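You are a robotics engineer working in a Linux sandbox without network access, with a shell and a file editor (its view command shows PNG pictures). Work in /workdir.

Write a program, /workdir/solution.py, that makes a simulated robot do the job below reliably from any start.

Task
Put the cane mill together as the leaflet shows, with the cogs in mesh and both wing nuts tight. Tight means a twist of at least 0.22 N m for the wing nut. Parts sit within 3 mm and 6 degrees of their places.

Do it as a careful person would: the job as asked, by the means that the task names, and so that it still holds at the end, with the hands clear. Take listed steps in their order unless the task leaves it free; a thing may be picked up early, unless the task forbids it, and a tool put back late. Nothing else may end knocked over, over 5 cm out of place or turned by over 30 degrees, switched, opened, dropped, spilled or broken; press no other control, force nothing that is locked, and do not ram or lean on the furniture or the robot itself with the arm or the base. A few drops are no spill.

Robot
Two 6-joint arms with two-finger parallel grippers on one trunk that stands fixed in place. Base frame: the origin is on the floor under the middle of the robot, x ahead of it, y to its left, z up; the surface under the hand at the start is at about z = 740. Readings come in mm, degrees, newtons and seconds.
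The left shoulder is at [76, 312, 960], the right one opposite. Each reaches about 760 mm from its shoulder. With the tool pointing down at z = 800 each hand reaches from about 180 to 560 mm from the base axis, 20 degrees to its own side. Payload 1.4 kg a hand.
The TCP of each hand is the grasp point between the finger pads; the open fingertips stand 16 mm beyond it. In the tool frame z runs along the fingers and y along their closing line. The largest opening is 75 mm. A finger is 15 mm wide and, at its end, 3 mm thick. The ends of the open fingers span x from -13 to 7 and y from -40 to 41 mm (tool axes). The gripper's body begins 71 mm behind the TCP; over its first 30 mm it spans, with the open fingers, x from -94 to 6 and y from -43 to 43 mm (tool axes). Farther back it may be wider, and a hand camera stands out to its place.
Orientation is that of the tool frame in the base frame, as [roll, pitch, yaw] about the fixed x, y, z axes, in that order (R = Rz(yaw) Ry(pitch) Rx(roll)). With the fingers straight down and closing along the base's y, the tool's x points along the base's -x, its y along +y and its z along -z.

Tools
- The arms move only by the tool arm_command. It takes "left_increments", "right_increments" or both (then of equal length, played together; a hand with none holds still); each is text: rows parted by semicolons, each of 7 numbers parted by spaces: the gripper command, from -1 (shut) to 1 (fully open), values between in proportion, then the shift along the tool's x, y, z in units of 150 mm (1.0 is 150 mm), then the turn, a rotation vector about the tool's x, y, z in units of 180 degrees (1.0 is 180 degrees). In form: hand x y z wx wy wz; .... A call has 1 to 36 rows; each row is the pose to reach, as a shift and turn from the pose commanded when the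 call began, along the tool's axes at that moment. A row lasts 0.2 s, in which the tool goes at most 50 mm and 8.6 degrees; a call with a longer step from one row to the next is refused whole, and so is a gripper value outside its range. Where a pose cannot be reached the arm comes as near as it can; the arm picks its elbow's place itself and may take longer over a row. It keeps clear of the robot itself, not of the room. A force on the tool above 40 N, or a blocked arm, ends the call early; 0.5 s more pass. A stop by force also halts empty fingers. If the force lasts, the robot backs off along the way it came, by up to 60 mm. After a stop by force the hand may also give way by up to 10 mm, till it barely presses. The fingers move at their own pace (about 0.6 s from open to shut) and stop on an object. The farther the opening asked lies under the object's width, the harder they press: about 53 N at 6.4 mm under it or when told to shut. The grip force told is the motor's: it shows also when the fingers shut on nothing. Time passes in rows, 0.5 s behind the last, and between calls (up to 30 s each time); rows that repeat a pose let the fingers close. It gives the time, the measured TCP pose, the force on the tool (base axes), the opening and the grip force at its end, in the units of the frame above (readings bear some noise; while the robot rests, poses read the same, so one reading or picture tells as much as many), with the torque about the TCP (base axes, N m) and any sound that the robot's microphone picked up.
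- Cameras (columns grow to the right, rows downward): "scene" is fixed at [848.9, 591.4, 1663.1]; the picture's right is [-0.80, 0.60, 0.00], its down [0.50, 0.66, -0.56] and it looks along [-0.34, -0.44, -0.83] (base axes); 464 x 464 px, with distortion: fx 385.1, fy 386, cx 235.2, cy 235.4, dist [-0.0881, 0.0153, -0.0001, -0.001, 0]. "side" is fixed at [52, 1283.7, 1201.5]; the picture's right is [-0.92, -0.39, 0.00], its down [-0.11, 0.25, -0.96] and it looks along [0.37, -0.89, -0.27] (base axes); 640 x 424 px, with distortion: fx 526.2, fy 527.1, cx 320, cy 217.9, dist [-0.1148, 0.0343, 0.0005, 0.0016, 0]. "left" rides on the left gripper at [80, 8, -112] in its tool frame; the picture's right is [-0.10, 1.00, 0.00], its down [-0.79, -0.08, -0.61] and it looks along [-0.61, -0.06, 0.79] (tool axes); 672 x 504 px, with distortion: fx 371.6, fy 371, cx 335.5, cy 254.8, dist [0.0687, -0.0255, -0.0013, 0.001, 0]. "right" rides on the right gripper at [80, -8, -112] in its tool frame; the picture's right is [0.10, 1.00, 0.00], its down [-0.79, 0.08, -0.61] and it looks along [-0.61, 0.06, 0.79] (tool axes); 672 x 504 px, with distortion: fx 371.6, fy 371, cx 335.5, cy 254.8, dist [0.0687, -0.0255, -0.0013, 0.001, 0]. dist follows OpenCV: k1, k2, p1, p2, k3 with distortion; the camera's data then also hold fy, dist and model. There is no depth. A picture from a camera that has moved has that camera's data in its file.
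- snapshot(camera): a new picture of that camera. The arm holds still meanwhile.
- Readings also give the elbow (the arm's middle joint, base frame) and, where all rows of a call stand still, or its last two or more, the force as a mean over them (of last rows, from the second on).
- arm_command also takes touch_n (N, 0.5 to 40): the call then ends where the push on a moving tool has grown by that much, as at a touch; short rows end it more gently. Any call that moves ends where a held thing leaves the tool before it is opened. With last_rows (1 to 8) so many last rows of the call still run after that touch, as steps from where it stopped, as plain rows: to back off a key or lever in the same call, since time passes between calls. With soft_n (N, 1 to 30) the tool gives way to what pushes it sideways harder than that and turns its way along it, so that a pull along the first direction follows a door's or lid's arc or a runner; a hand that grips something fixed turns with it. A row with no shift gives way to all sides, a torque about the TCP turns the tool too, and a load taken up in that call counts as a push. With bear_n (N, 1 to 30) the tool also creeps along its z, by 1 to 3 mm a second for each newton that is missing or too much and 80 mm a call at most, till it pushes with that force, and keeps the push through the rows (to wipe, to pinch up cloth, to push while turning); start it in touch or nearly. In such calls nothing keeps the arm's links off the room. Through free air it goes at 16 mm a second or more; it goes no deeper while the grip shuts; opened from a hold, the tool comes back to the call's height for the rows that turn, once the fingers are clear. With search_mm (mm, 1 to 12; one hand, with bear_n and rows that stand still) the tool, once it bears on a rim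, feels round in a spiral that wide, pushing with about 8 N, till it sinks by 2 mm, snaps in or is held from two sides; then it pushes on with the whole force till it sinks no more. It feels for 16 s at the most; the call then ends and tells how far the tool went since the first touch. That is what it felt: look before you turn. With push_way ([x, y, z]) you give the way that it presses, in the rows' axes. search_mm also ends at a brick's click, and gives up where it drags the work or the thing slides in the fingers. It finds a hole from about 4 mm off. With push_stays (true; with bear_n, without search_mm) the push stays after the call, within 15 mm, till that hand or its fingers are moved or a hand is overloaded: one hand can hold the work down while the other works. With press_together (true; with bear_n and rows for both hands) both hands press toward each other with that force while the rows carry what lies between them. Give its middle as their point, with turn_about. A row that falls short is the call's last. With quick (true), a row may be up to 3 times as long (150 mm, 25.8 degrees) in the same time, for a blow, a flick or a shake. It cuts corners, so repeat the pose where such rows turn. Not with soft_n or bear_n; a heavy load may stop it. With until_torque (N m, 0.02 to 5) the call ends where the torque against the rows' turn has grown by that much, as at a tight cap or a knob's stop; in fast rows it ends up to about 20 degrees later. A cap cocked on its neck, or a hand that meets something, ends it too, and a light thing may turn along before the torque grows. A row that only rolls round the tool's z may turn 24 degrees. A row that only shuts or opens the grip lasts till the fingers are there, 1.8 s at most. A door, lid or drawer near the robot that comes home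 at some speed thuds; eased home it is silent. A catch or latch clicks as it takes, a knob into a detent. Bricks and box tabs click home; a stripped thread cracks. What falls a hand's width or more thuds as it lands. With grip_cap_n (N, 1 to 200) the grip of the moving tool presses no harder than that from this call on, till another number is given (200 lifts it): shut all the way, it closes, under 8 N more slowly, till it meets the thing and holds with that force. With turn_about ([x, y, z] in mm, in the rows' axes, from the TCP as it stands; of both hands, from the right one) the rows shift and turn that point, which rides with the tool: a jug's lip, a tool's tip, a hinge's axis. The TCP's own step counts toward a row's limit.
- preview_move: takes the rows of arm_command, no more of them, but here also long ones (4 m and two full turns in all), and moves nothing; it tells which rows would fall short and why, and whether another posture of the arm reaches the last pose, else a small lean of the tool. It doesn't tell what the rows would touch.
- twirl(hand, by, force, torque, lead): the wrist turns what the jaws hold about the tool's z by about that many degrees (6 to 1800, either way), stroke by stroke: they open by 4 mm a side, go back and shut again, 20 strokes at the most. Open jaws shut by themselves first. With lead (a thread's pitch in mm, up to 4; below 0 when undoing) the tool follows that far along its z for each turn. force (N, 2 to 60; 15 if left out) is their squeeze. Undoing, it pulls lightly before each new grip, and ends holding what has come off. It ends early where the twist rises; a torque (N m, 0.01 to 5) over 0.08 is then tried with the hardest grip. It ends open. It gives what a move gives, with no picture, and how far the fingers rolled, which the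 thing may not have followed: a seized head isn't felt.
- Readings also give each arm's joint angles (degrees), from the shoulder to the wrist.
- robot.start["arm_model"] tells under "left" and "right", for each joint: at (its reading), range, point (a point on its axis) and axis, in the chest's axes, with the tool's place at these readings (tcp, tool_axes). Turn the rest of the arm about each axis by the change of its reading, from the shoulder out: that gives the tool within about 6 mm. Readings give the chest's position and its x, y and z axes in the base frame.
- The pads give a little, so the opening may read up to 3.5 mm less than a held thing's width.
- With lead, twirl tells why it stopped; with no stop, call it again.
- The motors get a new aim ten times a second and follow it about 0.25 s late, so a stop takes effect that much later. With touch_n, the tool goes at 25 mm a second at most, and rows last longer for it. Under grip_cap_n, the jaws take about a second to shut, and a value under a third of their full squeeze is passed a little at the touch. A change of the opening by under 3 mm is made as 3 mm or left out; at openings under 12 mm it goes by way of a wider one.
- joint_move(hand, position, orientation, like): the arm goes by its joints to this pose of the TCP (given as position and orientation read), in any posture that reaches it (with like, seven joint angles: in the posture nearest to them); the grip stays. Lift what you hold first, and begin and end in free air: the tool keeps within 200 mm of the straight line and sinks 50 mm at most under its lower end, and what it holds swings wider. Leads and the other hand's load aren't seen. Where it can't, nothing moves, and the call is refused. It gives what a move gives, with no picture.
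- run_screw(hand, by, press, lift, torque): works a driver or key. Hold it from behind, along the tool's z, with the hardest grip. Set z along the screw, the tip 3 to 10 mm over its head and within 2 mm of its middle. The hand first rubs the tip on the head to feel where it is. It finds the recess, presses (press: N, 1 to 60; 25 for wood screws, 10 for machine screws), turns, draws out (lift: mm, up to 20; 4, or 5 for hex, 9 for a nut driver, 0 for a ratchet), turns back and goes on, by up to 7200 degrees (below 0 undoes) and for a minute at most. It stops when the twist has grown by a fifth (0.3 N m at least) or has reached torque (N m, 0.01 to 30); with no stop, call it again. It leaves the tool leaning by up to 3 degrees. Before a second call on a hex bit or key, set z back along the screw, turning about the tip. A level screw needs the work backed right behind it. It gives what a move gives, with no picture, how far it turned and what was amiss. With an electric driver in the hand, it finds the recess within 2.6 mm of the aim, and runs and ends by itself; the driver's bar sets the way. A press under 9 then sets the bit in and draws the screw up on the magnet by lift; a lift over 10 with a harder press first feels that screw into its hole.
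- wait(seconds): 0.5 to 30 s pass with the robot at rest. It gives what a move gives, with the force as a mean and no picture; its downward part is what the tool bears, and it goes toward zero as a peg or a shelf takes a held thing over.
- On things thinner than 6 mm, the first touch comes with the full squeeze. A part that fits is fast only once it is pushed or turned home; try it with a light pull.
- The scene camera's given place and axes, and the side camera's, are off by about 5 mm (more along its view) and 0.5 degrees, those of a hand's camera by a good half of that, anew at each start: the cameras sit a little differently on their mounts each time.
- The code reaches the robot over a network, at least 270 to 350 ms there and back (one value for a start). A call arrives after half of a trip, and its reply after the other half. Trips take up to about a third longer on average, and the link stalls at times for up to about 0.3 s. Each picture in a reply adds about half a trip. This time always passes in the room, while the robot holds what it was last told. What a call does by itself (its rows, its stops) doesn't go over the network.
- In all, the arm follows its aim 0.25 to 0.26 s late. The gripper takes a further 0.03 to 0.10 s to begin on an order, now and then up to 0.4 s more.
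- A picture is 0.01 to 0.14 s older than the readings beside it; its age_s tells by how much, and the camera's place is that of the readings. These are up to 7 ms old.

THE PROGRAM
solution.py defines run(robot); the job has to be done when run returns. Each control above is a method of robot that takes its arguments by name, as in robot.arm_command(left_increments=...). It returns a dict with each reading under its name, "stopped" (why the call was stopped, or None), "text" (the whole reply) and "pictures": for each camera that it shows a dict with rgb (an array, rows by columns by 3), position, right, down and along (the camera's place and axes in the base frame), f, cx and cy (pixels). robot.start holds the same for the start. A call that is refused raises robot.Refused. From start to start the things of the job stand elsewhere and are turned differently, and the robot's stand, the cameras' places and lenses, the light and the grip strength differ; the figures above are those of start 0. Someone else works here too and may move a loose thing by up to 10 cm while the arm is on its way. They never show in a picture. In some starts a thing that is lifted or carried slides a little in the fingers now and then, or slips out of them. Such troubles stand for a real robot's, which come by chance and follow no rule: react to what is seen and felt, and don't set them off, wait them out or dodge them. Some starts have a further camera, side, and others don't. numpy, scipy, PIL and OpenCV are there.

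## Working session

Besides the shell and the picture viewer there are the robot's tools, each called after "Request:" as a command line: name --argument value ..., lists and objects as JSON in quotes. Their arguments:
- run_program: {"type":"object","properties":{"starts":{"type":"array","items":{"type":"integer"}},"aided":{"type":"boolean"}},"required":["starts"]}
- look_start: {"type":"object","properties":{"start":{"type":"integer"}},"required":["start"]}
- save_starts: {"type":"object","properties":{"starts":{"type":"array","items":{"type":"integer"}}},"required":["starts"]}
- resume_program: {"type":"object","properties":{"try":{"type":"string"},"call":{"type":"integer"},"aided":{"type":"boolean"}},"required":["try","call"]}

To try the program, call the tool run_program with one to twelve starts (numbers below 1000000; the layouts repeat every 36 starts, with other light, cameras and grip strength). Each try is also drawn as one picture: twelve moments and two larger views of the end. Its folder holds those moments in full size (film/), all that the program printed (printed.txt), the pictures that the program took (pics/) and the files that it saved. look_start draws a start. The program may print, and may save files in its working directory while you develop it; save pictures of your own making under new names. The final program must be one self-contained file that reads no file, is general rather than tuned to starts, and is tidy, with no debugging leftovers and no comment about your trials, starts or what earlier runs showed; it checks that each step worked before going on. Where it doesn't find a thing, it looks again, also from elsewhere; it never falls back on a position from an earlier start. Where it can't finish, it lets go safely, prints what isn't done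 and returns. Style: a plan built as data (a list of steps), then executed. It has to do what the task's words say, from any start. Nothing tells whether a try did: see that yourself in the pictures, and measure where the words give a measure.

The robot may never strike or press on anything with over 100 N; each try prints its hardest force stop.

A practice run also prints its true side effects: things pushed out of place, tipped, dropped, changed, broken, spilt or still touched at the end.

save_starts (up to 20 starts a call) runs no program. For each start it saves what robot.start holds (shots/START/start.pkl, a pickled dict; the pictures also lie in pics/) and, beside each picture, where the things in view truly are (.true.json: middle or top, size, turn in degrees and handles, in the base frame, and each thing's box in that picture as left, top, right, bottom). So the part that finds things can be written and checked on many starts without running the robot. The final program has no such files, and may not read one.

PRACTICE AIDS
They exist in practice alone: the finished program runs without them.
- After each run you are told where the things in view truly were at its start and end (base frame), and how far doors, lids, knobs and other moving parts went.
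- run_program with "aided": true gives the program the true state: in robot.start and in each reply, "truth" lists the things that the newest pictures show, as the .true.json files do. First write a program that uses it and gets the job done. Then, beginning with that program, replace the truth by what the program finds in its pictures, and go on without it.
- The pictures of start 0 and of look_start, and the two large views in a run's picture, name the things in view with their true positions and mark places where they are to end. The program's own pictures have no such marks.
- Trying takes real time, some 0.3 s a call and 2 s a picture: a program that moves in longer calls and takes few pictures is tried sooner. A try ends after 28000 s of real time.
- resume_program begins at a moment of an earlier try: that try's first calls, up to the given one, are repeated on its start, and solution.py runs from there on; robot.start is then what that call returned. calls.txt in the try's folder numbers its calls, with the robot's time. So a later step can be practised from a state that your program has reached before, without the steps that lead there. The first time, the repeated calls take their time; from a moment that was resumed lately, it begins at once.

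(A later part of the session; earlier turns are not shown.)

```bash
cd /workdir; cat src/j_grasp.py src/k_put.py
```

```text
# ---------------------------------------------------------------------------- taking a thing

END, TIP, PAD = (0, 0, 13), (0, 0, 9), (-3, 0, 1)       # places between the fingers, in the tool's frame
SQUARE, LENGTHWISE, CROSSWISE = (0, 90, 180, 270), (0, 180), (90, 270)


class Grip(NamedTuple):
    """A way to hold a thing: its point lies at the pad, across the width. A rough one will not do for fitting."""
    point: tuple
    width: float
    pad: tuple
    headings: tuple = tuple(range(0, 360, 10))      # of the hand, in the thing's frame
    cost: float = 0.0
    rough: bool = False

    def tool(self, heading, pitch):
        """The tool's pose in the thing's frame."""
        R = aimed(heading, pitch)
        return Pose(self.point - R @ self.pad, R)


GRIPS = {
    "bush": [Grip((0, 0, 17), 28, TIP), Grip((0, 0, 2.5), 20, TIP, cost=3, rough=True)],
    "side roller": [Grip((0, 0, 104), 12, PAD)],
    "drive roller": [Grip((0, 0, 106), 12, PAD)],
    "post": [Grip((0, 0, 56), 30, PAD, SQUARE), Grip((0, 0, 68), 30, PAD, SQUARE, 1), Grip((0, 0, 60), 30, TIP, SQUARE, 3)],
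    "beam": [Grip((x, 0, 11), 44, TIP, LENGTHWISE, abs(x) / 6, abs(x) > 20) for x in (0, -15, 15, -35, 35, -60, 60)],
    "guide": [Grip((0, 0, 48), 66, PAD, CROSSWISE), Grip((0, 0, 48), 14, PAD, LENGTHWISE),
              *[Grip((0, y, 45), 66, TIP, CROSSWISE, 3, True) for y in (-4, 4)]],
    "strainer": [Grip((0, 0, 18), 44, TIP), Grip((0, 0, 21), 44, TIP, cost=1), Grip((0, 0, 8), 44, TIP, cost=3, rough=True)],
    "crank": [Grip((0, 0, 14), 26, TIP, LENGTHWISE), Grip((0, 0, 22.5), 26, TIP, CROSSWISE, 2),
              Grip((60, 0, 9), 16, TIP, LENGTHWISE, 3)],
    "grip": [Grip((0, 0, 26), 25, PAD), Grip((0, 0, 28), 25, TIP, cost=3)],
    "wing nut": [Grip((0, 0, 10), 16.4, TIP, LENGTHWISE),
                 *[Grip((0, y, 15), 43, END, CROSSWISE, 3, True) for y in (-3, 3)]],
}


class Hold(NamedTuple):
    """A plan for one hand to carry a thing: the tool in the thing's frame, and where the thing goes."""
    cost: float
    arm: Arm
    thing: Thing
    grip: Grip
    tool: Pose
    goal: Pose


def gape(width, spare):
    return min(75.0, width + 2 * spare)


def plan_hold(cell, arm, thing, start, goal, step=None):
    """The best way for this arm to carry the thing from start to the goal: a step's place, or one on the table."""
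    rise, let_go = (max(step.entry, step.via[2]), step.let_go) if step else (20.0, 0.0)
    ends, others = (start, goal.shifted(UP * let_go)), cell.besides(thing)

    @functools.lru_cache(None)
    def strain(end, grip, heading, pitch):
        tool = ends[end] @ grip.tool(heading, pitch)
        if abs(tool.R[2, 1]) > 0.12 or tool.R[2, 2] > -0.3 or tool.R[2, 0] > 0.65:
            return np.inf
        *_, lean, roll = unchain(tool.shifted(-arm.shoulder))
        if abs(roll) > HIGHEST[5] + 5:
            return np.inf
        room = min(arm.room(tool.shifted(UP * height)) for height in (0, rise + 18 - let_go if end else 50))
        return np.inf if room < 1 else 30 / (room + 1) + abs(roll) / 40 + abs(lean) / 25 + 2.2 * abs(tool.R[2, 0] / tool.R[2, 2])

    @functools.lru_cache(None)
    def squeeze(end, grip, heading, pitch):
        balls, tool = hand_balls(2 * round(gape(grip.width, 5) / 2), arm.side), grip.tool(heading, pitch)
        if (thing.model.gaps(tool(balls[:, :3])) - balls[:, 3] - 6 * (balls[:, 2] < -60)).min() < 1:
            return np.inf
        postures = [arm.posture_for((ends[end] @ tool).shifted(UP * height)) for height in (0, 12, 25, 45)]
        opening = gape(grip.width, 4 if end else 8)
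        gap = cell.clearances(arm, postures, others, opening, tips=False).min()
        return np.inf if gap < 1.5 or cell.clearances(arm, postures[:1], others, opening)[0] < -2 else 24 / min(gap, 12) - 2

    ways, period = [], PERIODS.get(thing.kind, 10)
    grips = [grip for grip in GRIPS[thing.kind] if not (step and grip.rough)]
    for grip, pitch in itertools.product(grips, range(-180, 180, 5)):
        for heading in grip.headings:
            first = grip.cost + strain(0, grip, heading, pitch)
            for spin in range(0, 360, period) if first < np.inf else ():
                cost = first + strain(1, grip, (heading + spin) % 360, pitch)
                ways += [(cost, grip, heading, pitch, spin)] * int(cost < np.inf)
    best, least = None, np.inf
    for cost, grip, heading, pitch, spin in sorted(ways, key=lambda way: way[0]):
        if cost < least:
            cost += squeeze(0, grip, heading, pitch)
        if cost < least:
            cost += squeeze(1, grip, (heading + spin) % 360, pitch)
        if cost < least:
            best, least = Hold(cost, arm, thing, grip, grip.tool(heading, pitch), goal @ upright(0, 0, 0, spin)), cost
    return best


def cheapest(holds):
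    return min(filter(None, holds), key=lambda hold: hold.cost, default=None)


def close_on(arm, goal):
    """From just over it, brings the open fingers to the goal pose."""
    arm.aim(TIP, goal, 1.5)
    for short in (2.0, 0.3, 0.0):
        if arm.tool(TIP)[2] - goal(TIP)[2] > 1.3:
            arm.sink(TIP, goal(TIP)[2] + short, free=short > 1)


def seize(cell, hold):
    """Goes over the thing, looks at it from near and from nearer, and grips it."""
    arm, thing, width = hold.arm, hold.thing, hold.grip.width
    others, spin = cell.besides(thing), thing.kind in PERIODS or thing.pose.tilt > 45

    def over(height):
        return (thing.pose @ hold.tool).shifted(UP * height)

    cell.make_way(arm, [over(0)])
    cell.go(arm, cell.way_out(arm, over(60), gape(width, 14)), opening=gape(width, 14), rest=2)
    support = pin_down(cell.picture(arm), thing, others, 8, 8 * spin)
    note("far", support)
    if support < 0.3:
        raise Lost(thing, "is not where it was")
    arm.slide(over(25), opening=gape(width, 8), rest=2)
    view = cell.picture(arm)
    fit([view], [thing], others, {thing: loose(2, 2, 2, 0.2, 0.2, 2 * spin)}, (4, 3, 2, 1.5, 1, 1))
    note("near", confirmation(view, thing, others))
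    if confirmation(view, thing, others) < 0.45 * support:
        raise Lost(thing, "has been moved")
    arm.slide(over(10), 40, rest=2)
    close_on(arm, over(0))
    grasp = arm.tool.inv() @ thing.pose
    arm.grip(0, grip_cap_n=200)
    if abs(arm.width - width + 1) > 3.5:
        arm.slacken(gape(max(width, arm.width), 8))
        arm.slide(over(60), 40, learn=False)
        raise Lost(thing, "was missed by the fingers")
    point = grasp(hold.grip.point)
    if len(hold.grip.headings) <= len(SQUARE):
        grasp = grasp.turned_about(point, turn(np.degrees(np.cross(grasp.R @ hold.tool.R[:, 1], (0, 1, 0)))))
    arm.held, arm.grasp, arm.span = thing, grasp.shifted((0, -point[1], 0)), arm.width


def lift(cell, arm):
    """Raises the held thing straight up until it is free of all others."""
    others, skin = cell.besides(arm.held), arm.tool(arm.load())
    for rise in (48, 70, 100, 130):
        if min(other.model.gaps(other.pose.inv()(skin + UP * rise)).min() for other in others) > 3:
            break
    arm.slide(arm.tool.shifted(UP * rise), 40, learn=False)


def let_go(cell, arm, pose):
    """Opens the fingers as far as there is room, and rises till the camera shows the thing."""
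    thing, spares = arm.held, (10, 8, 6, 4)
    roomy = [cell.clearances(arm, [arm.posture], opening=gape(arm.width, spare), tips=False)[0] > 3 for spare in spares]
    arm.held, thing.pose = None, pose
    arm.slacken(gape(arm.width, spares[np.argmax(roomy[:-1] + [True])]))
    top = thing.pose(thing.model.corners)[:, 2].max()
    arm.slide(arm.tool.shifted(UP * max(top + 30 - arm.tool.p[2], 25)), 50, rest=2, learn=False)


# ----------------------------------------------------------------------------- fitting a part

class Step(NamedTuple):
    """One piece of work on one part."""
    name: str
    work: Callable
    kind: str
    place: Pose             # in the bed's frame
    entry: float = 0.0      # how far over its place the part begins to go in
    onto: tuple = ()        # the earlier steps whose parts it meets, from the first to the last
    via: tuple = (0, 0, 0)  # a point that it has to come by, counted from its place
    let_go: float = 0.0     # how far over its place it may be let go
    twist: float = 0.0      # how far it is turned to the right before it is let go
    hands: tuple = ("left", "right")


YAW_PLAY = {"post": 2.0, "side roller": 3.0, "drive roller": 1.5, "guide": 0.7, "beam": 0.3, "crank": 1.0}
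TRIES = 10


def shifted_goal(cell, step, goal, which=0):
    """The goal, moved along with one of the parts that the thing has to meet."""
    if not step.onto:
        return goal
    part, mouth = cell.built[step.onto[which]], goal.p + UP * step.entry
    move = part.pose @ part.seat.inv()
    return goal.nudged(np.r_[(move(mouth) - mouth)[:2], 0, 0, 0, move.yaw * (step.kind == "crank")])


def receivers(cell, step):
    """The parts that the step has to meet, and how far each may have moved."""
    parts = [cell.built[name] for name in step.onto]
    return {part: loose(0.5, 0.5, 0.3, *[0.05 if part.kind == "beam" else 0.4] * 2,
                        {"beam": 0.3, "bush": 0}.get(part.kind, 3)) for part in parts}


def lowest_hold(cell, arm, goal, entry):
    """How far over the goal the hand has to let go so that it touches nothing."""
    heights = np.arange(0, entry, 1.0)[:12]
    postures = [arm.posture_for(goal.shifted(UP * height) @ arm.grasp.inv()) for height in heights]
    return heights[np.argmax(np.r_[cell.clearances(arm, postures)[:-1] > 0, True])]


def feel_in(cell, arm, step, seat, count):
    """From just over its place, lowers the held thing into it; tells whether it got to the bottom.

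    Each further try aims a little to another side, and the later ones also feel round for the hole.
    """
    mouth, goal, entry = shifted_goal(cell, step, seat), shifted_goal(cell, step, seat, -1), step.entry
    floor, outward = lowest_hold(cell, arm, goal, entry), (goal.p - arm.shoulder) * (1, 1, 0)
    offset = (0.4 * np.eye(3) + 0.7 * min(count, 2) * rot_z(137 * count - 137)) @ outward / norm(outward)

    def height():
        return (arm.tool @ arm.grasp).p[2] - goal.p[2]

    def push(force):
        return Push(-force * UP, arm.grasp.p)

    miss = arm.aim(arm.grasp.p, mouth.shifted(offset + UP * entry) @ arm.grasp.inv(), 0.7, YAW_PLAY.get(step.kind))
    note("aimed", miss, floor, mouth)
    arm.sink(arm.grasp.p, goal.p[2] + entry - 3)
    note("sunk", mouth)
    arm.press(push(5))
    note("pressed", mouth)
    if count >= 3 and count % 2 and height() > entry - 4.5:
        arm.send([arm.sent] * 2, bear_n=4, search_mm=5, push_way=list(-arm.tool.R[2]))
        note("searched", mouth)
    for again, force in enumerate((3, 6, 6)):
        if again and floor + 4 < height() < entry - 4.5:
            cell.look(arm)
            note("stuck", goal)
            arm.slide(goal.shifted(UP * (height() + 2)) @ arm.grasp.inv(), 20, learn=False)
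        if floor + 2 + 2 * (again > 1) < height() < entry - 4.5:
            arm.slide(goal.shifted(UP * (floor - 2)) @ arm.grasp.inv(), 45, push=push(force), learn=False)
            note("home", goal)
    return height() < min(floor + 4, entry - 4.5) and norm(((arm.tool @ arm.grasp).p - goal.p)[:2]) < 7


def bring(cell, arm, step, goal):
    """Carries the held thing to over its goal, with the other hand's camera looking on."""
    via = cell.bed.pose.R @ (*step.via[:2], max(step.via[2], step.entry))
    ends = [goal.shifted(shift) @ arm.grasp.inv() for shift in (via + 22 * UP, 0 * UP)]
    cell.make_way(arm, ends)
    cell.go(arm, cell.way_out(arm, ends[0]), rest=2)
    cell.watch(arm, ends, [Thing(step.kind, goal.shifted(UP * (step.entry + 10))), *receivers(cell, step)])
    cell.look(arm)
    note("staged", goal)
    near = shifted_goal(cell, step, goal).shifted(via + 12 * UP) @ arm.grasp.inv()
    if any(step.via) or norm((arm.tool.p - near.p)[:2]) > 10:
        arm.slide(near, 30, rest=2, learn=False)


def in_place(cell, step, thing):
    """Whether the thing sits in the step's place; how it is turned counts where pegs or rods decide that."""
    miss = thing.pose.minus(shifted_goal(cell, step, cell.bed.pose @ step.place, -1))
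    return (norm(miss[:3]) < 3.5 and thing.pose.tilt < 6
            and (thing.kind not in ("guide", "beam") or abs(wrap(miss[5], 180)) < 5))


def check_seat(cell, arm, thing, entry):
    """Looks where the thing that the arm has let go has come to rest."""
    views, goal, found = cell.look(arm), thing.pose, []
    for rise, aside in ((0, 0), (4, 0), (8, 0), (entry, 0), (0, 18), (entry, 12)):
        thing.pose = goal.shifted(UP * rise)
        if aside:
            search(views, thing, cell.things, loose(aside, aside, 0, 0, 0, 10 * (thing.kind in PERIODS)), (10, 6, 4, 2))
        fit(views, [thing], cell.things, {thing: loose(1, 1, 2, 1, 1, 3 * (thing.kind in PERIODS))}, (4, 3, 2, 1.5, 1, 1))
        found.append((edge_support(views, thing, cell.things)[0] - 0.08 * (rise + aside > 0), thing.pose))
    support, thing.pose = max(found, key=lambda pair: pair[0])
    note("left", thing.pose.minus(goal), tuple(pair[0] for pair in found))
    if support < 0.36:
        thing.pose = goal
        raise Lost(thing, "is not to be seen in its place")


def put(cell, arm, step, seat):
    """Carries the held thing to its seat, fits it there, lets go and looks how it sits."""
    thing = arm.held
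    bring(cell, arm, step, seat)
    for count in range(TRIES):
        arm.slide(shifted_goal(cell, step, seat).shifted(UP * (step.entry + 10)) @ arm.grasp.inv(), 30, rest=2, learn=False)
        cell.look(arm, receivers(cell, step))
        note("looked", shifted_goal(cell, step, seat), *[thing.pose.minus(thing.seat) for thing in receivers(cell, step)])
        if feel_in(cell, arm, step, seat, count):
            break
        arm.slide(arm.tool.shifted(UP * (seat.p[2] + step.entry + 20 - (arm.tool @ arm.grasp).p[2])), 40, learn=False)
    else:
        raise Trouble(f"the {thing.kind} does not go into its place")
    goal = shifted_goal(cell, step, seat, -1)
    if step.twist:
        arm.follow(arm.arc(arm.tool, goal.p, -step.twist, 35), Push(-4 * UP, arm.grasp.p), learn=False)
        goal = Pose(goal.p, rot_z((arm.tool @ arm.grasp).yaw))
        note("twisted", goal)
    let_go(cell, arm, goal)
    check_seat(cell, arm, thing, step.entry)
```

```bash
cd /workdir; cat src/l_relay.py src/m_nut.py src/y_plan.py; cat dev/lib.py dev/harness.py dev/x2.py dev/lg.py dev/vw.py dev/ed.py
```

```text
# ------------------------------------------------------------- setting a part down on the way

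def resting_places(cell, thing, stance, period):
    """Poses in this stance, turned in various ways, on free table near the middle."""
    others, skin = cell.besides(thing), thing.model.skin(9)
    spots = sorted(itertools.product(range(330, 640, 20), range(-440, 441, 40)),
                   key=lambda spot: norm(np.subtract(spot, cell.bed.pose((0, -155, 0))[:2]) * (1.5, 1)))
    for yaw in range(0, period, 30):
        turned = upright(0, 0, TABLE, cell.bed.pose.yaw + yaw) @ stance
        for spot in spots:
            pose = turned.shifted((*(spot - turned(thing.model.middle)[:2]), 0))
            points = pose(skin)
            if points[:, 0].min() > NEAR_EDGE + 25 and all(
                    other.model.gaps(other.pose.inv()(points)).min() > 28 for other in others):
                yield pose
                break


def plan_carry(cell, step, things):
    """The next carry of one of the things, and whether it leads to the step's place or to a stop on the table.

    At a stop the thing changes hands, is turned, or is stood up by a quarter turn.
    """
    def to_place(thing, start):
        return cheapest(plan_hold(cell, cell.arms[hand], thing, start, cell.bed.pose @ step.place, step)
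                        for hand in step.hands)

    direct = cheapest(to_place(thing, thing.pose) for thing in things)
    best, least = direct, direct.cost if direct else np.inf
    for stance in STANCES[step.kind][step.kind.endswith("roller"):2]:
        for thing in things if least > (60 if stance.tilt > 45 else 13) else ():
            for stop in resting_places(cell, thing, stance, 360 if stance.tilt > 45 else PERIODS.get(thing.kind, 30)):
                onward = getattr(to_place(thing, stop), "cost", 40) + 2
                hold = onward < least and cheapest(plan_hold(cell, arm, thing, thing.pose, stop) for arm in cell.arms.values())
                if hold and onward + 0.3 * hold.cost < least:
                    best, least = hold, onward + 0.3 * hold.cost
    if not best:
        raise Trouble(f"no hand can carry the {step.kind} to its place")
    return best, best is direct


def set_down(cell, arm, goal):
    """Carries the held thing to the goal on the table and lets go of it there."""
    thing, tool = arm.held, goal @ arm.grasp.inv()
    cell.make_way(arm, [tool])
    cell.go(arm, cell.way_out(arm, tool.shifted(UP * 40)))
    arm.slide(tool.shifted(UP * 14), 50, learn=False)
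    arm.slide(tool.shifted(UP * -2), 15, push=Push(-1.5 * UP), learn=False)
    note("down", goal)
    let_go(cell, arm, goal)
    support = pin_down(cell.picture(arm), thing, cell.besides(thing), 8, 8)
    note("rests", support, thing.pose.minus(goal))
    if support < 0.35:
        raise Lost(thing, "has not stayed where it was set down")


def set_aside(cell, arm):
    """Frees the hand by setting what it holds on the table."""
    thing = arm.held
    for stance in STANCES[thing.kind]:
        for pose in resting_places(cell, thing, stance, 360):
            tool = pose @ arm.grasp.inv()
            if arm.room(tool) > 3 and cell.clearances(arm, [arm.posture_for(tool)], cell.besides(thing), 75)[0] > 0:
                return set_down(cell, arm, pose)


def fit_part(cell, step):
    """Builds in a part of the step's kind. One that has been dropped is taken first."""
    for _ in range(7):
        things = sorted(cell.loose(step.kind), key=lambda thing: thing.pose.p[0])
        for thing in things:
            if in_place(cell, step, thing):
                seat, period = cell.bed.pose @ step.place, PERIODS.get(thing.kind, 1)
                thing.seat = seat @ upright(0, 0, 0, period * round((thing.pose.yaw - seat.yaw) / period))
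                return thing
        strays = [thing for thing in things if thing.pose.tilt > 10 or thing.pose.p[2] > TABLE + 12]
        hold, direct = plan_carry(cell, step, strays or things[:3])
        note("plan", direct, hold.arm.name, hold.cost, (hold.goal @ hold.tool).R[:, 2] * 10, hold.grip.point)
        seize(cell, hold)
        lift(cell, hold.arm)
        note("took", hold.arm.width, np.array(hold.arm.reply[hold.arm.name + "_wrist_force"]), hold.arm.grasp.inv().p - hold.tool.p)
        checkpoint(step.name + "_held", goal=hold.goal)
        if direct:
            put(cell, hold.arm, step, hold.goal)
        else:
            set_down(cell, hold.arm, hold.goal)
    raise Trouble(f"the {step.kind} cannot be brought to its place")


# ------------------------------------------------------------------- turning a part in its place

def find_turn(views, thing, scene, spins):
    """Fits a thing that may have turned about its axis by one of these angles; returns how well it shows."""
    start, found = thing.pose, []
    for spin in spins:
        thing.pose = start @ upright(0, 0, 0, spin)
        fit(views, [thing], scene, {thing: loose(0.6, 0.6, 1, 0, 0, 8)}, (6, 4, 3, 2, 1.5, 1))
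        found.append((edge_support(views, thing, scene)[0] - 0.0005 * abs(spin), thing.pose))
        if found[-1][0] > 0.6:
            break
    support, thing.pose = max(found, key=lambda pair: pair[0])
    return support


def square_up(cell, step):
    """Looks how a part that is built in is turned, and turns it till it stands as the leaflet shows."""
    thing, riders = cell.built[step.onto[0]], [cell.built[name] for name in step.onto[1:]]
    seat, period = cell.bed.pose @ step.place, PERIODS[step.kind]
    spins = sorted(range(-min(period // 2, 60), min(period // 2, 60) + 1, 3 if period > 180 else 15), key=abs)
    for _ in range(4):
        before = thing.pose
        view = cell.face(cell.arms[step.hands[0]], thing.pose(thing.model.middle), 230, 20)
        support = find_turn([view], thing, cell.besides(*riders), spins)
        for rider in riders:
            rider.pose = thing.pose @ before.inv() @ rider.pose
        angle = wrap(seat.yaw - thing.pose.yaw, period)
        note("square", support, angle)
        if abs(angle) < 3.5:
            return thing
        hold = cheapest(plan_hold(cell, arm, thing, thing.pose, thing.pose, step) for arm in cell.arms.values())
        if not hold:
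            break
        arm = hold.arm
        seize(cell, hold)
        angle = wrap(seat.yaw - (arm.tool @ arm.grasp).yaw, period)
        arm.follow(arm.arc(arm.tool, thing.pose.p, angle, 15), learn=False)
        let_go(cell, arm, Pose(thing.pose.p, rot_z((arm.tool @ arm.grasp).yaw)))
    raise Trouble(f"the {step.kind} does not stand square")


# ---------------------------------------------------------------------- tightening a wing nut
# The hand cannot stand upright over a rod. It leans and goes round the rod, stroke by stroke.

SWEEP = 130.0                           # degrees of the longest stroke
NUT_GAPE, NUT_SQUEEZE = 58.0, 22.0      # the light grip gives way if the nut seats in a quick stroke
SEATED, TIGHT = 0.3, 0.55               # N m: the twist that ends a stroke, and the one that follows it


def stroke_length(wings, near_seat):
    """How far before its end a stroke begins, given how far before that end the wings point.

    Where the fingers cannot lie along the wings, they shut so that they drive the nut on, or,
    near its seat, on the ends of the wings.
    """
    wings = (wings - 30) % 180 + 30
    return wings if wings < SWEEP else wings - 84 if near_seat else SWEEP


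def tighten(cell, step):
    """Runs a wing nut down its rod, and twists it until it is tight."""
    arm, nut, axis = cell.arms[step.hands[0]], cell.built[step.onto[0]], cell.bed.pose(step.place.p)
    last = np.degrees(np.arctan2(*(axis - arm.shoulder)[1::-1])) - SWEEP / 2

    def height():
        return nut.pose.p[2] - axis[2]

    def hand(heading, pitch, rise=0.0):
        return upright(*axis, heading) @ Grip((0, 0, max(height() + 8.5, 10) + rise), 0, TIP).tool(0, pitch)

    def heading():
        return wrap(arm.tool.yaw + 180)

    def first():
        return last + stroke_length(nut.pose.yaw - last, height() < 1.5)

    def go_round(goal, pace, **options):
        return arm.follow(arm.arc(hand(heading(), pitch), axis, goal - heading(), pace), learn=False, **options)

    def look():
        nut.pose = upright(*axis[:2], nut.pose.p[2], nut.pose.yaw)
        return find_turn(cell.look(arm), nut, cell.things, (0, 15, 30, -15, 50, 70, 90, -40, -65))

    def holds_twist():
        start = heading()
        arm.grip(0, grip_cap_n=200)
        for share in (0.5, 0.8, 1.0):
            arm.press(Push(twist=-share * TIGHT))
            note("twist", share, heading(), arm.width, (arm.sent - arm.posture - arm.bias)[3:], np.array(arm.reply[arm.name + "_moment"]) * 100)
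        return start - heading() < 6 and arm.width > 13

    pitch = next((pitch for pitch in range(15, 35, 2)
                  if min(arm.room(hand(last + turned, pitch, 5)) for turned in (0, SWEEP)) > 6), 35)
    note("pitch", pitch, last)
    cell.other(arm).watching = False
    cell.make_way(arm, [hand(last + turned, pitch) for turned in (0, SWEEP / 2, SWEEP)])
    cell.go(arm, hand(first(), pitch, 40), opening=NUT_GAPE, rest=2)
    look()
    arm.slide(hand(first(), pitch), 30, rest=2, learn=False)
    for count in range(40):
        expected = nut.pose.yaw
        support = look()
        if support < 0.15:
            break
        near_seat = height() < 1.5
        if abs(first() - heading()) > 5:
            go_round(first(), 60)
        if abs(hand(0, pitch)(TIP)[2] - arm.tool(TIP)[2]) > 3:
            arm.sink(TIP, hand(0, pitch)(TIP)[2], 25)
        begun, z0 = heading(), arm.tool(TIP) - axis
        arm.grip(0, grip_cap_n=NUT_SQUEEZE)
        width, wings = arm.width, heading() + 90 * (arm.width > 40)
        start = heading()
        stopped = go_round(last, 14 if near_seat else 55, until_torque=SEATED, quick=not near_seat)
        note("stroke", count, support, wrap(nut.pose.yaw - expected, 180), nut.pose.p - axis, wrap(nut.pose.yaw - begun, 180), start, heading(), width, arm.width,
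             np.array(arm.reply[arm.name + "_moment"]) * 100, z0, arm.tool(TIP) - axis, stopped and stopped[20:70])
        if stopped and "torque" in stopped:
            checkpoint(step.name + "_seated")
        tight = stopped and "torque" in stopped and height() < 2.5 and holds_twist()
        nut.pose = nut.pose.nudged(np.r_[0, 0, (heading() - start) / 240, 0, 0, wings + heading() - start - nut.pose.yaw])
        arm.slacken(NUT_GAPE)
        if tight:
            note("after", look(), nut.pose.p - axis)
            arm.slide(arm.tool.shifted(UP * 35), 50, learn=False)
            return nut
        go_round(first(), 70, quick=True, rest=2)
    arm.slide(arm.tool.shifted(UP * 35), 50, learn=False)
    raise Trouble("the wing nut does not get tight")


# ---------------------------------------------------------------------------------- the plan

LEFT, MIDDLE, RIGHT = HOLES
LEFT_ROD, RIGHT_ROD = RODS
PLAN = [
    Step("strainer", fit_part, "strainer", upright(*RECESS, -9), 9, let_go=3),
    Step("left lower bush", fit_part, "bush", upright(LEFT, 0, -11.3), 11.3, let_go=4),
    Step("middle lower bush", fit_part, "bush", upright(MIDDLE, 0, -11.3), 11.3, let_go=4),
    Step("right lower bush", fit_part, "bush", upright(RIGHT, 0, -11.3), 11.3, let_go=4),
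    Step("right post", fit_part, "post", upright(RIGHT_ROD, 0, 0), 114),
    Step("left post", fit_part, "post", upright(LEFT_ROD, 0, 0), 114),
    Step("right roller", fit_part, "side roller", upright(RIGHT, 0, -8, 15), 15, ("right lower bush",)),
    Step("drive roller", fit_part, "drive roller", upright(MIDDLE, 0, -8), 15, ("middle lower bush",), via=(-9, 0, 0)),
    Step("left roller", fit_part, "side roller", upright(LEFT, 0, -8, 15), 15, ("left lower bush",), via=(-7, 0, 0)),
    Step("left post square", square_up, "post", upright(LEFT_ROD, 0, 0), onto=("left post",), hands=("left",)),
    Step("right post square", square_up, "post", upright(RIGHT_ROD, 0, 0), onto=("right post",), hands=("right",)),
    Step("guide", fit_part, "guide", upright(26, -44, 0), 10),
    Step("beam", fit_part, "beam", upright(0, 0, 82), 32, via=(0, 0, 56)),
    Step("right wing nut", fit_part, "wing nut", upright(RIGHT_ROD, 0, 107.5, 160), 6.5, twist=90, hands=("right",)),
    Step("right wing nut tight", tighten, "wing nut", upright(RIGHT_ROD, 0, 100), onto=("right wing nut",), hands=("right",)),
    Step("left wing nut", fit_part, "wing nut", upright(LEFT_ROD, 0, 107.5, 115), 6.5, twist=90, hands=("left",)),
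    Step("left wing nut tight", tighten, "wing nut", upright(LEFT_ROD, 0, 100), onto=("left wing nut",), hands=("left",)),
    Step("right upper bush", fit_part, "bush", upright(RIGHT, 0, 88.5), 16.5, ("right roller", "beam"), let_go=4),
    Step("middle upper bush", fit_part, "bush", upright(MIDDLE, 0, 88.5), 49.5, ("drive roller", "beam"), let_go=4),
    Step("left upper bush", fit_part, "bush", upright(LEFT, 0, 88.5), 16.5, ("left roller", "beam"), let_go=4),
    Step("crank", fit_part, "crank", upright(MIDDLE, 0, 122), 16, ("drive roller",)),
    Step("crank square", square_up, "crank", upright(MIDDLE, 0, 122), onto=("crank",), hands=("right",)),
    Step("grip", fit_part, "grip", upright(118, 0, 134), 31, ("crank",)),
    Step("crank still square", square_up, "crank", upright(MIDDLE, 0, 122), onto=("crank", "grip"), hands=("right",)),
]


def carry_out(cell, step):
    """Does one step. After a trouble it frees the hands, finds what has gone astray and begins again."""
    for attempts_left in range(5, -1, -1):
        try:
            find_missing(cell)
            cell.built[step.name] = step.work(cell, step)
            return
        except (Trouble, cell.robot.Refused) as trouble:
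            print(f"{step.name}: {trouble}")
            if isinstance(trouble, Lost):
                cell.things.remove(trouble.thing)
                cell.missing.append(trouble.thing)
            if not attempts_left:
                raise
            free_hands(cell)


def free_hands(cell):
    for arm in cell.arms.values():
        with contextlib.suppress(Trouble, cell.robot.Refused):
            if arm.held:
                set_aside(cell, arm)
            cell.withdraw(arm)


def run(robot):
    cell = Cell(robot)
    try:
        survey(cell)
        for step in PLAN:
            carry_out(cell, step)
    except (Trouble, robot.Refused, ArithmeticError, ValueError) as trouble:
        print(f"Giving up: {trouble}")
    free_hands(cell)
    for arm in cell.arms.values():
        with contextlib.suppress(Trouble, robot.Refused):
            cell.park(arm)
    undone = [step.name for step in PLAN if step.name not in cell.built]
    print("Not done: " + ", ".join(undone) if undone else "The cane mill is together.")
"""loads the source pieces as one namespace"""
import glob,sys,os
os.environ.setdefault('OPENBLAS_NUM_THREADS','1')
for _f in sorted(glob.glob('/workdir/src/[a-y]_*.py')): exec(compile(open(_f).read(),_f,'exec'),globals())
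sys.path.insert(0,'/workdir/dev')
import pickle
from mont import mont
np.set_printoptions(suppress=True,linewidth=200,precision=2)
def overlay(view,things,scene=None,s=2,crop=None,cols=None,pad=25,size=None):
    allp=[]
    for t in things:
        p,tn,w=visible_edges(view,t,scene or things)
        allp.append(view.project(t.pose(p))[0])
    if crop=='auto':
        a=np.vstack(allp) if sum(map(len,allp)) else np.array([[300,200.]]);c=(a.min(0)+a.max(0))/2;r=(a.max(0)-a.min(0)).max()/2+pad;crop=(c[0]-r,c[1]-r,c[0]+r,c[1]+r)
    x0,y0,x1,y1=crop or (0,0,*view.size)
    if size: s=size/(x1-x0)
    M=np.array([[s,0,-x0*s],[0,s,-y0*s]],float)
    im=cv2.warpAffine(np.ascontiguousarray(view.rgb[:,:,::-1]),M,(int(round((x1-x0)*s)),int(round((y1-y0)*s))),flags=cv2.INTER_CUBIC)
    for k,uv in enumerate(allp):
        for u in uv: cv2.circle(im,tuple(int(v) for v in (u-[x0,y0])*s*16),16,(cols or [(255,0,255),(255,255,0),(0,255,255)])[k%len(cols or 'abc')],-1,cv2.LINE_AA,4)
    return im
def dimfit(views,build,D,free,cams=None,reaches=(4,3,2,1.5,1,1,.8,.8),prior=3.0,camsig=(1,.2),verbose=True,poses=None):
    """build(D)->list of things (or build(D,i) per view); fits D[free] and camera poses"""
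    P0=[v.pose for v in views];D0=dict(D);n=len(free);nc=len(views) if cams else 0
    for reach in reaches:
        T=build(D);Td=[build({**D,k:D[k]+1e-3}) for k in free]
        H=np.zeros((n+6*nc,)*2);g=np.zeros(n+6*nc);res=[]
        for i,v in enumerate(views):
            Ti=T[i] if isinstance(T[0],list) else T;Tdi=[x[i] if isinstance(T[0],list) else x for x in Td]
            for j,t in enumerate(Ti):
                if getattr(t,'passive',False):continue
                p,tn,w=t.model.edges(t.pose.inv()(v.pose.p));k=w>0;P=t.pose(p);k[k]=v.shows(P[k],Ti)
                if k.sum()<3:continue
                uv,nn,off,conf=match_edges(v,P[k],tn[k]@t.pose.R.T,reach);sl=edge_slopes(v,P[k],nn)
                J=np.zeros((k.sum(),n+6*nc))
                for a,x in enumerate(Tdi):
                    p2=x[j].pose(x[j].model.edges(x[j].pose.inv()(v.pose.p))[0])
                    if len(p2)==len(P):
                        d=(p2[k]-P[k])/1e-3
                        if len(d) and abs(d).max()<20:J[:,a]=(d*sl).sum(1)
                if cams:J[:,n+6*i:n+6*i+6]=-step_slopes(sl,P[k],v.pose.p)
                W=w[k]*conf/(1+(off/(0.5*reach))**2)**2/0.5**2
                H+=J.T@(J*W[:,None]);g+=J.T@(W*off);res.append(off[conf>.5])
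        pw=np.r_[np.full(n,prior**-2.),np.tile([camsig[0]**-2.]*3+[camsig[1]**-2.]*3,nc)]
        e=np.r_[[D[k]-D0[k] for k in free],np.ravel([v.pose.minus(p) for v,p in zip(views,P0)][:nc])]
        H+=np.diag(pw);d=np.linalg.solve(H,g-pw*e)
        for a,k in enumerate(free):D[k]+=d[a]
        for i in range(nc):views[i].pose=views[i].pose.nudged(d[n+6*i:n+6*i+6])
    sd=np.sqrt(np.diag(np.linalg.inv(H)))
    if verbose:print('med|res|',np.median(abs(np.concatenate(res))).round(3),' '.join(f'{k}={D[k]:.2f}({s:.2f})' for k,s in zip(free,sd)))
    return D
import json
def load(run):
    d=glob.glob(f'/workdir/runs/{run}')[0];D=pickle.load(open(d+'/log.pkl','rb'));D['dir']=d
    D['views']=[e for e in D['log'] if e['k']=='view'];D['moves']=[e for e in D['log'] if e['k']=='move']
    fs=sorted((f for f in glob.glob(d+'/pics/*.png') if not os.path.basename(f).startswith('000') and ('left' in f or 'right' in f)),key=lambda f:int(os.path.basename(f).split('_')[0]))
    for e,f in zip(D['views'][::-1],fs[::-1]):e['file']=f
    return D
def getview(D,e):
    f=e['file'];p=json.load(open(f[:-3]+'json'));p['rgb']=cv2.imread(f)[:,:,::-1]
    v=View(p);v.pose=Pose(e['p'],e['R']);v.screens=[(hand_model(round(e['width'])),Pose(*e['mount']).inv(),1.5)];return v
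def things_of(L): return [Thing(k,Pose(p,R)) for k,p,R in L if k in MODELS]
NAMES={'brass bush':'bush','long drive roller':'drive roller','side roller':'side roller','mill post':'post','green top beam':'beam','cane guide':'guide','juice strainer':'strainer','red crank':'crank','crank grip':'grip'}
def truth(s,bed=None):
    T=json.load(open(f'/workdir/shots/{s%36}/pics/000_scene.true.json'));T=T.get('things',T);out=[]
    W=(bed@upright(520,40,774,-90).inv()) if bed else Pose()
    for t in T:
        k=NAMES[t['name']];p=upright(*t['centre'][:2],t['foot_top_z'][0],t['yaw'])
        if k=='crank':p=p@upright(-57.5,0,0)
        out.append(Thing(k,W@p))
    R=[t for t in out if t.kind=='drive roller']
    if R: out.append(Thing('rack',R[0].pose@upright(0,0,-6,90)))
    return out
def survey_views(D):
    V=[]
    for e in D['views']:
        v=getview(D,e)
        if abs(v.on_level([[336,120]],774)[0][1])>220:V.append(v)
    return V
"""logging around the source pieces; exec'd into the solution namespace"""
import time,pickle,traceback,sys
LOG=[];T0=time.time()
_send,_snap=Arm.send,Arm.snapshot
def send(self,commands,opening=None,**o):
    q0=self.posture;r=_send(self,commands,opening,**o)
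    p=self.reply;n=self.name
    LOG.append(dict(k='move',arm=n,t=p['t'],rows=len(commands),q0=q0,q=self.posture,sent=self.sent,ways=self.ways.copy(),bias=self.bias.copy(),band=self.band.copy(),width=self.width,held=self.held and self.held.kind,tool=self.tool.p,toolR=self.tool.R,
      force=p.get(n+'_mean force',p[n+'_wrist_force']),moment=p[n+'_moment'],text=[l for l in p['text'].split('\n') if not l.startswith(('left_','right_','chest','t:','left joints','right joints'))],caller=[f.name for f in traceback.extract_stack(limit=5)[:-1]],call=self.robot.n))
    for k in p:
        if 'reach' in k or 'sound' in k or 'heard' in k: print('!!',k,p[k])
    if r:print('      stopped',r[:90],[v for k,v in p.items() if 'first touch' in k])
    return r
def snapshot(self):
    v=_snap(self)
    for e in [e for e in LOG if 'view' in e][:-20]:freeze(e)
    LOG.append(dict(k='view',arm=self.name,view=v,q=self.posture,width=self.width,call=self.robot.n,t=self.reply['t'],mount=(self.mount.p,self.mount.R),p0=(v.pose.p,v.pose.R),caller=[f.name for f in traceback.extract_stack(limit=5)[:-1]]));return v
def freeze(e):
    v=e.pop('view');e.update(p=v.pose.p,R=v.pose.R,things=getattr(v,'things',None))
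Arm.send,Arm.snapshot=send,snapshot
class Counted:
    def __init__(s,r):s.r=r;s.n=0;s.start=r.start;s.Refused=r.Refused
    def __getattr__(s,k):
        f=getattr(s.r,k)
        def g(**a):
            s.n+=1;return f(**a)
        return g
def dump(cell):
    out=[]
    for e in LOG:
        e=dict(e)
        if 'view' in e:freeze(e)
        out.append(e)
    pickle.dump(dict(log=out,arms={n:dict(errors=a.errors) for n,a in cell.arms.items()},things=[(t.kind,t.pose.p,t.pose.R) for t in cell.things],bed=cell.bed and (cell.bed.pose.p,cell.bed.pose.R)),open('log.pkl','wb'))
    print('real',round(time.time()-T0),'cpu',round(time.process_time()),'MB',__import__('resource').getrusage(0).ru_maxrss//1000)

_fit=fit
def fit(views,things,scene,spreads,reaches,rider=None):
    r=_fit(views,things,scene,spreads,reaches,rider)
    for v in views:
        d=dict(getattr(v,'td',{}));d.update({id(t):(t.kind,t.pose.p,t.pose.R) for t in things});v.td=d;v.things=list(d.values())
    return r
def say(*a):print(*[np.round(x,1) if isinstance(x,(np.ndarray,float,np.floating)) else x for x in a])
def _pk(v):return ('P',v.p,v.R) if isinstance(v,Pose) else v
def _up(v):return Pose(v[1],v[2]) if isinstance(v,tuple) and v and isinstance(v[0],str) and v[0]=='P' else v
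def save(cell,name,**more):
    T=cell.things;A={n:{k:_pk(v) for k,v in a.__dict__.items() if k not in('robot','reply','held')}|{'held':T.index(a.held) if a.held else None} for n,a in cell.arms.items()}
    pickle.dump(dict(call=cell.robot.n,built={k:T.index(t) for k,t in cell.built.items()},things=[{k:_pk(v) for k,v in t.__dict__.items() if k!='model' and not isinstance(v,Thing)} for t in T],arms=A,more={k:_pk(v) for k,v in more.items()}),open(f'cp_{name}.pkl','wb'))
def restore(robot,path):
    S=pickle.load(open(glob.glob(path)[0],'rb'));robot=Counted(robot);robot.n=S['call'];c=Cell.__new__(Cell);c.robot=robot;c.dice=np.random.default_rng(1);c.things=[];c.missing=[];c.arms={}
    for d in S['things']:
        t=Thing(d['kind'],None);t.__dict__.update({k:_up(v) for k,v in d.items()});c.things.append(t)
    c.bed=c.things[0];c.built={k:c.things[i] for k,i in S['built'].items()}
    for n,d in S['arms'].items():
        a=c.arms[n]=Arm.__new__(Arm);a.span=0;a.__dict__.update({k:_up(v) for k,v in d.items()});a.robot=robot;a.held=None if d['held'] is None else c.things[d['held']];a.read(robot.start);a.span=a.span or a.width
    return c,{k:_up(v) for k,v in S['more'].items()}
_print=print
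def print(*a):
    with open('notes.txt','a') as f:_print(*a,file=f)
CELL=[]
def note(what,*a):
    cell=CELL[0];B=cell.bed.pose.R;out=[]
    for x in a:
        if isinstance(x,Pose):
            arm=[r for r in cell.arms.values() if r.held][0];d=(arm.tool@arm.grasp).minus(x);out+=[np.r_[d[:3]@B],np.r_[d[3:]@B],'F',np.array(arm.reply[arm.name+'_wrist_force'])]
        elif isinstance(x,np.ndarray):out.append(x)
        elif isinstance(x,tuple):out+=[round(float(y),2) for y in x]
        else:out.append(x)
    say('   ',cell.robot.n,round(max(r.reply['t'] for r in cell.arms.values())),what,*out)
_cinit=Cell.__init__
def cinit(self,robot):_cinit(self,robot);CELL[:]=[self]
Cell.__init__=cinit
_restore=restore
def restore(robot,path):
    c,M=_restore(robot,path);CELL[:]=[c];return c,M
def checkpoint(name,**more):save(CELL[0],name.replace(' ','_'),**more)
def guarded(cell,f):
    try:f()
    except Trouble as t:say('TROUBLE',t,cell.robot.n)
    except Exception:print(traceback.format_exc())
    finally:dump(cell)
def start_no():
    import re;m=re.search(r'start(\d+)',os.getcwd());return int(m.group(1)) if m else -1
STEP={s.name:s for s in PLAN}
def steps(cell,first=None,last=None):
    N=[s.name for s in PLAN]
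    for step in PLAN[N.index(first) if first else 0:N.index(last)+1 if last else None]:
        if step.name in cell.built:continue
        say(step.name);carry_out(cell,step);checkpoint(step.name)
from lib import *
D=load(sys.argv[1]);a,b=int(sys.argv[2]),int(sys.argv[3]);B=Pose(*D['bed'])
np.set_printoptions(precision=1)
for e in D['log']:
    if a<=e['call']<=b:
        if e['k']=='view':print(e['call'],'view',os.path.basename(e['file']),e['caller'][-2:])
        else:print(e['call'],round(e['t']),e['arm'][0],e['caller'][-2:],e['rows'],'at',B.inv()(e['tool']),'w',e['width'],'lead',e['sent']-e['q'],'bias',e['bias'],'F',np.array(e['force']),*[t[:60] for t in e['text']])
from lib import *
D=load(sys.argv[1]);calls=[int(c) for c in sys.argv[2].split(',')];size=int(sys.argv[3]) if len(sys.argv)>3 else 448;ims=[]
for c in calls:
    e=min(D['views'],key=lambda e:abs(e['call']-c));v=getview(D,e);T=things_of(e['things'] or [])
    im=overlay(v,T,s=size/672) if T and len(sys.argv)<5 else cv2.resize(v.rgb[:,:,::-1],None,fx=size/672,fy=size/672,interpolation=cv2.INTER_AREA);cv2.putText(im,str(e['call']),(4,16),0,.5,(0,255,255),1);ims.append(im)
n=max(1,1400//size);ims+=[0*ims[0]]*(-len(ims)%n if len(ims)>n else 0)
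cv2.imwrite('m0.png',np.vstack([np.hstack(ims[i:i+n]) for i in range(0,len(ims),n)]))
import os;os.chdir('/workdir')
def sub(f,a,b,n=1):
    s=open(f).read();assert s.count(a)>=1,(f,a);open(f,'w').write(s.replace(a,b,n))
def between(f,a,b,new):
    s=open(f).read();i=s.index(a);j=s.index(b,i) if b else len(s);open(f,'w').write(s[:i]+new+s[j:])
```

```bash
cd /workdir; cat runs/026_start59/notes.txt | cut -c1-260; ls runs/026_start59; cat runs/026_start59/printed.txt | head -30
```

```text
left post square
    317 732 square 0.7 2.2
right post square
    320 740 square 0.5 -1.1
beam
    320 740 plan True right 18.4 [ 0.1  7.7 -6.4] 15.0 0.0 11.0
    322 751 far 0.6
    324 754 near 0.5
    331 768 took 44.0 [ 0.4  0.1 -6.6] [ 0.1 -0.   0.3]
    336 784 staged [ 1.4  1.8 79.8] [ 0.9 -0.4 -0.1] F [-5.9 -1.3 -6. ]
    340 790 looked [-0.6  0.9 41.1] [ 0.6 -0.2 -0. ] F [ 1.1  0.2 -3. ]
    340 790 aimed 0.2 0.0 [-0.6  0.9 41.1] [ 0.6 -0.2 -0. ] F [ 1.1  0.2 -3. ]
    341 794 sunk [ 0.5  0.2 31.6] [-0.4 -0.6 -0. ] F [-2.8 -0.7 -4.3]
    342 796 pressed [ 2.1 -0.4 17.1] [-1.4 -1.7 -0.3] F [ 2.1 -0.2 -1. ]
    343 798 home [2.1 0.8 7.1] [-0.3  0.1 -0.2] F [3.3 0.9 1. ]
    345 798 stuck [-1.2 -0.5  9.4] [ 0.5  1.3 -0.1] F [3.3 0.9 1. ]
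    347 802 home [ 0.6  0.1 -0. ] [-0.2 -0.1 -0.1] F [0.1 0.  8.9]
    351 806 left [-0.4 -1.1  0.6 -0.2 -0.4  0.4] 0.4 0.1 0.0 0.0 0.3 0.0
right wing nut
    351 806 plan True right 10.6 [ 1.5  4.  -9.1] 0.0 0.0 10.0
    355 820 far 0.5
    357 822 near 0.5
    363 835 took 15.7 [-0.9  0.7 -1.7] [ 0.2  0.  -1.9]
    367 845 staged [ 3.   0.3 28. ] [ 0.2 -0.   0. ] F [-4.3 -1.8 -1.8]
    370 849 looked [ 0.4 -0.3 17.3] [0.2 0.  0.3] F [-0.9 -0.7  1.8]
    372 856 aimed 0.5 0.0 [-0.7  2.  18. ] [0.6 0.5 0.3] F [1.4 0.3 0.1]
    373 859 sunk [0.5 0.9 7.6] [-0.5  0.1  0.3] F [-2.7 -1.3  1. ]
    374 861 pressed [0.4 0.6 6.3] [-0.7 -0.1  0.2] F [-2.2 -0.5  8.1]
    378 864 looked [ 0.2 -0.6 12.3] [-0.2  0.1  0. ] F [4.7 1.4 0.4]
    380 871 aimed 0.6 0.0 [-0.2  1.3 10.5] [0.2 0.3 0.1] F [3.2 0.9 0. ]
    381 873 sunk [0.7 0.5 5.4] [-0.4  0.1  0. ] F [-2.  -0.3  1.1]
    382 875 pressed [ 1.5 -0.7 -2. ] [-1.1 -0.5  0.1] F [-0.6 -0.5  5.1]
    383 879 twisted [ 0.3 -2.6 -1.7] [-0.5  0.2 -0. ] F [-2.8 -1.9  3.9]
    387 883 left [ 0.2 -0.7  0.3 -0.2 -0.5 -1.1] 0.6 0.2 0.1 0.2 0.5 0.3
right wing nut tight
    387 883 pitch 23 -39.1
      stopped stopped in row 3 (right hand): the held thing left the tool; the commanded pose is now the []
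    393 901 stroke 0 0.7 0.3 [-0.2 -0.3  8. ] 70.0 91.0 69.8 41.4 15.3 [5. 4. 5.] [ 2.   1.2 15.1] [-2.6 -0.7 14.8] ght hand): the held thing left the tool; the comma
    398 913 stroke 1 0.5 -68.7 [-0.1 -0.2  7.8] 0.1 91.2 -38.1 16.0 16.1 [-2.  4.  3.] [-1.1 -1.1 18. ] [-0.7  1.1 17.5] None
    403 926 stroke 2 0.7 0.6 [-0.2 -0.1  7.3] 51.5 91.4 -38.2 15.1 15.1 [-8.  8.  8.] [-1.1  0.3 17.4] [ 0.4  0.3 17.3] None
    408 937 stroke 3 0.7 23.3 [-0.2 -0.   6.7] 74.2 91.2 -38.1 42.6 42.4 [-10.  15.   6.] [-1.2 -1.1 16.9] [-0.1  0.9 15.9] None
    414 951 stroke 4 0.6 -18.4 [ 0.1 -0.3  6.4] -0.4 33.7 -37.9 16.2 16.2 [-6.  6.  6.] [-0.8 -0.9 14.2] [-0.5  1.5 13.1] None
    419 964 stroke 5 0.7 1.7 [-0.2 -0.1  6.1] 52.6 91.7 -38.1 15.1 15.1 [-7. 10.  7.] [-1.7 -1.3 16.4] [-0.2  0.5 17.1] None
    424 976 stroke 6 0.7 23.1 [-0.1 -0.1  5.5] 73.9 91.4 -38.0 42.6 42.4 [-9. 15.  2.] [-2.  -0.7 15.3] [-0.3  0.4 15.8] None
    430 990 stroke 7 0.5 -18.8 [ 0.1 -0.4  5.1] -0.5 33.4 -38.3 16.1 16.1 [4. 1. 8.] [-0.3 -0.5 13.9] [-0.1  1.1 13.1] None
    435 1002 stroke 8 0.6 2.6 [-0.1 -0.1  4.8] 53.2 91.6 -38.0 15.1 15.1 [-6. 10.  4.] [-1.  -0.7 13.3] [-0.1  0.  15.1] None
    440 1014 stroke 9 0.6 23.3 [-0.1 -0.2  4.3] 74.3 91.2 -38.1 42.6 42.6 [-7. 17.  5.] [-1.2 -0.3 13.9] [ 0.4  0.9 14.1] None
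    446 1028 stroke 10 0.6 -18.1 [ 0.2 -0.4  3.9] -0.7 33.9 -38.2 16.1 16.1 [-4.  6.  3.] [-0.  -0.1 12.9] [-0.6  0.5 10.4] None
    451 1041 stroke 11 0.7 1.9 [-0.1 -0.2  3.6] 52.5 91.7 -38.3 15.1 15.1 [-6. 10.  9.] [-2.4 -0.1 13.2] [ 0.4 -0.5 13. ] None
    456 1053 stroke 12 0.6 23.6 [ 0.  -0.1  3. ] 74.4 91.2 -38.2 42.6 42.6 [-6. 13.  9.] [-2.1 -0.5 12.3] [-0.2  0.1 12.8] None
    462 1066 stroke 13 0.5 -18.2 [ 0.4 -0.4  2.8] -0.6 33.8 -38.5 16.1 16.1 [1. 8. 6.] [-1.  -0.9 11. ] [-0.1  0.5 10.2] None
    467 1079 stroke 14 0.5 2.2 [ 0.1 -0.3  2.4] 52.3 91.8 -38.1 15.1 15.1 [-4.  7.  7.] [-0.7 -1.3 11.5] [-1.1  0.8 11.7] None
    472 1092 stroke 15 0.6 22.1 [ 0.3 -0.3  1.8] 73.2 91.1 -38.6 42.3 42.1 [ 14. -14.   7.] [-1.4 -0.3 11.8] [-0.4  0.4 10.6] None
    478 1105 stroke 16 0.5 -20.0 [ 0.5 -0.4  1.5] -0.6 31.5 -38.0 16.0 16.0 [3. 7. 8.] [-1.3 -1.3 10.5] [-0.6  0.2  9.7] None
    484 1123 stroke 17 0.4 0.3 [ 0.5 -0.3  1.3] 84.4 58.2 -38.0 43.3 43.4 [-1.  5. 19.] [-1.4 -1.2 11. ] [-1.7  0.7 11.5] None
      stopped stopped in row 15 (right hand): the torque grew by the amount asked; the commanded pose is []
    489 1137 stroke 18 0.5 -1.7 [ 0.6 -0.5  1.1] -1.8 52.2 17.7 16.0 15.3 [8. 7. 9.] [-2.4  0.4  9.9] [ 0.1  0.7 10.7] ight hand): the torque grew by the amount asked; t
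    491 1140 twist 0.5 18.0 14.8 [-0.1  0.8  1.9] [-10.   5.  13.]
    492 1142 twist 0.8 17.7 14.8 [-0.1  1.2  2.5] [ 0. 12. 27.]
    493 1144 twist 1.0 17.2 14.8 [-0.1  1.2  2.6] [-12.   4.  31.]
    495 1146 after 0.5 [-0.  -0.3  1. ]
left wing nut
    496 1149 plan False right 6.6 [  0.4   0.7 -10. ] 0.0 -3.0 15.0
    498 1155 far 0.6
    500 1158 near 0.3
    506 1171 took 42.8 [ 0.2 -0.9 -1.4] [ 0.  -1.8 -0.5]
    510 1186 down [ 1.4 -0.4  0.2] [-0.1 -0.1  0. ] F [-2.5 -1.6  3. ]
    513 1190 rests 0.7 [-0.3 -0.3  1.4  0.  -0.  -1.2]
    513 1190 plan True left 7.4 [ 3.1  1.4 -9.4] 0.0 0.0 10.0
    516 1202 far 0.6
    518 1204 near 0.5
    524 1218 took 15.7 [ 0.9  0.  -1.1] [-0.9 -0.  -0.2]
Traceback (most recent call last):
  File "<string>", line 78, in guarded
  File "solution.py", line 4, in <lambda>
    guarded(cell,lambda:steps(cell,'left post square'))
                        ~~~~~^^^^^^^^^^^^^^^^^^^^^^^^^
  File "<string>", line 6, in steps
  File "/workdir/src/y_plan.py", line 38, in carry_out
    cell.built[step.name] = step.work(cell, step)
                            ~~~~~~~~~^^^^^^^^^^^^
  File "/workdir/src/l_relay.py", line 84, in fit_part
    put(cell, hold.arm, step, hold.goal)
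    ~~~^^^^^^^^^^^^^^^^^^^^^^^^^^^^^^^^^
  File "/workdir/src/k_put.py", line 119, in put
    bring(cell, arm, step, seat)
    ~~~~~^^^^^^^^^^^^^^^^^^^^^^^
  File "/workdir/src/k_put.py", line 85, in bring
    cell.watch(arm, ends, [Thing(step.kind, goal.shifted(UP * (step.entry + 10))), *receivers(cell, step)])
    ~~~~~~~~~~^^^^^^^^^^^^^^^^^^^^^^^^^^^^^^^^^^^^^^^^^^^^^^^^^^^^^^^^^^^^^^^^^^^^^^^^^^^^^^^^^^^^^^^^^^^^^
  File "/workdir/src/h_cell.py", line 171, in watch
    scene, view = self.besides(arm.held) + limbs[:3], View(self.robot.start["pictures"][eye.name])
                                                           ~~~~~~~~~~~~~~~~~~~~~~~~~~~~^^^^^^^^^^
KeyError: 'right'

real 931 cpu 30 MB 250
calls.txt
cp_beam.pkl
cp_beam_held.pkl
cp_left_post_square.pkl
cp_left_wing_nut_held.pkl
cp_right_post_square.pkl
cp_right_wing_nut.pkl
cp_right_wing_nut_held.pkl
cp_right_wing_nut_tight.pkl
cp_right_wing_nut_tight_seated.pkl
film
film.png
log.pkl
notes.txt
pics
printed.txt
solution.py
```

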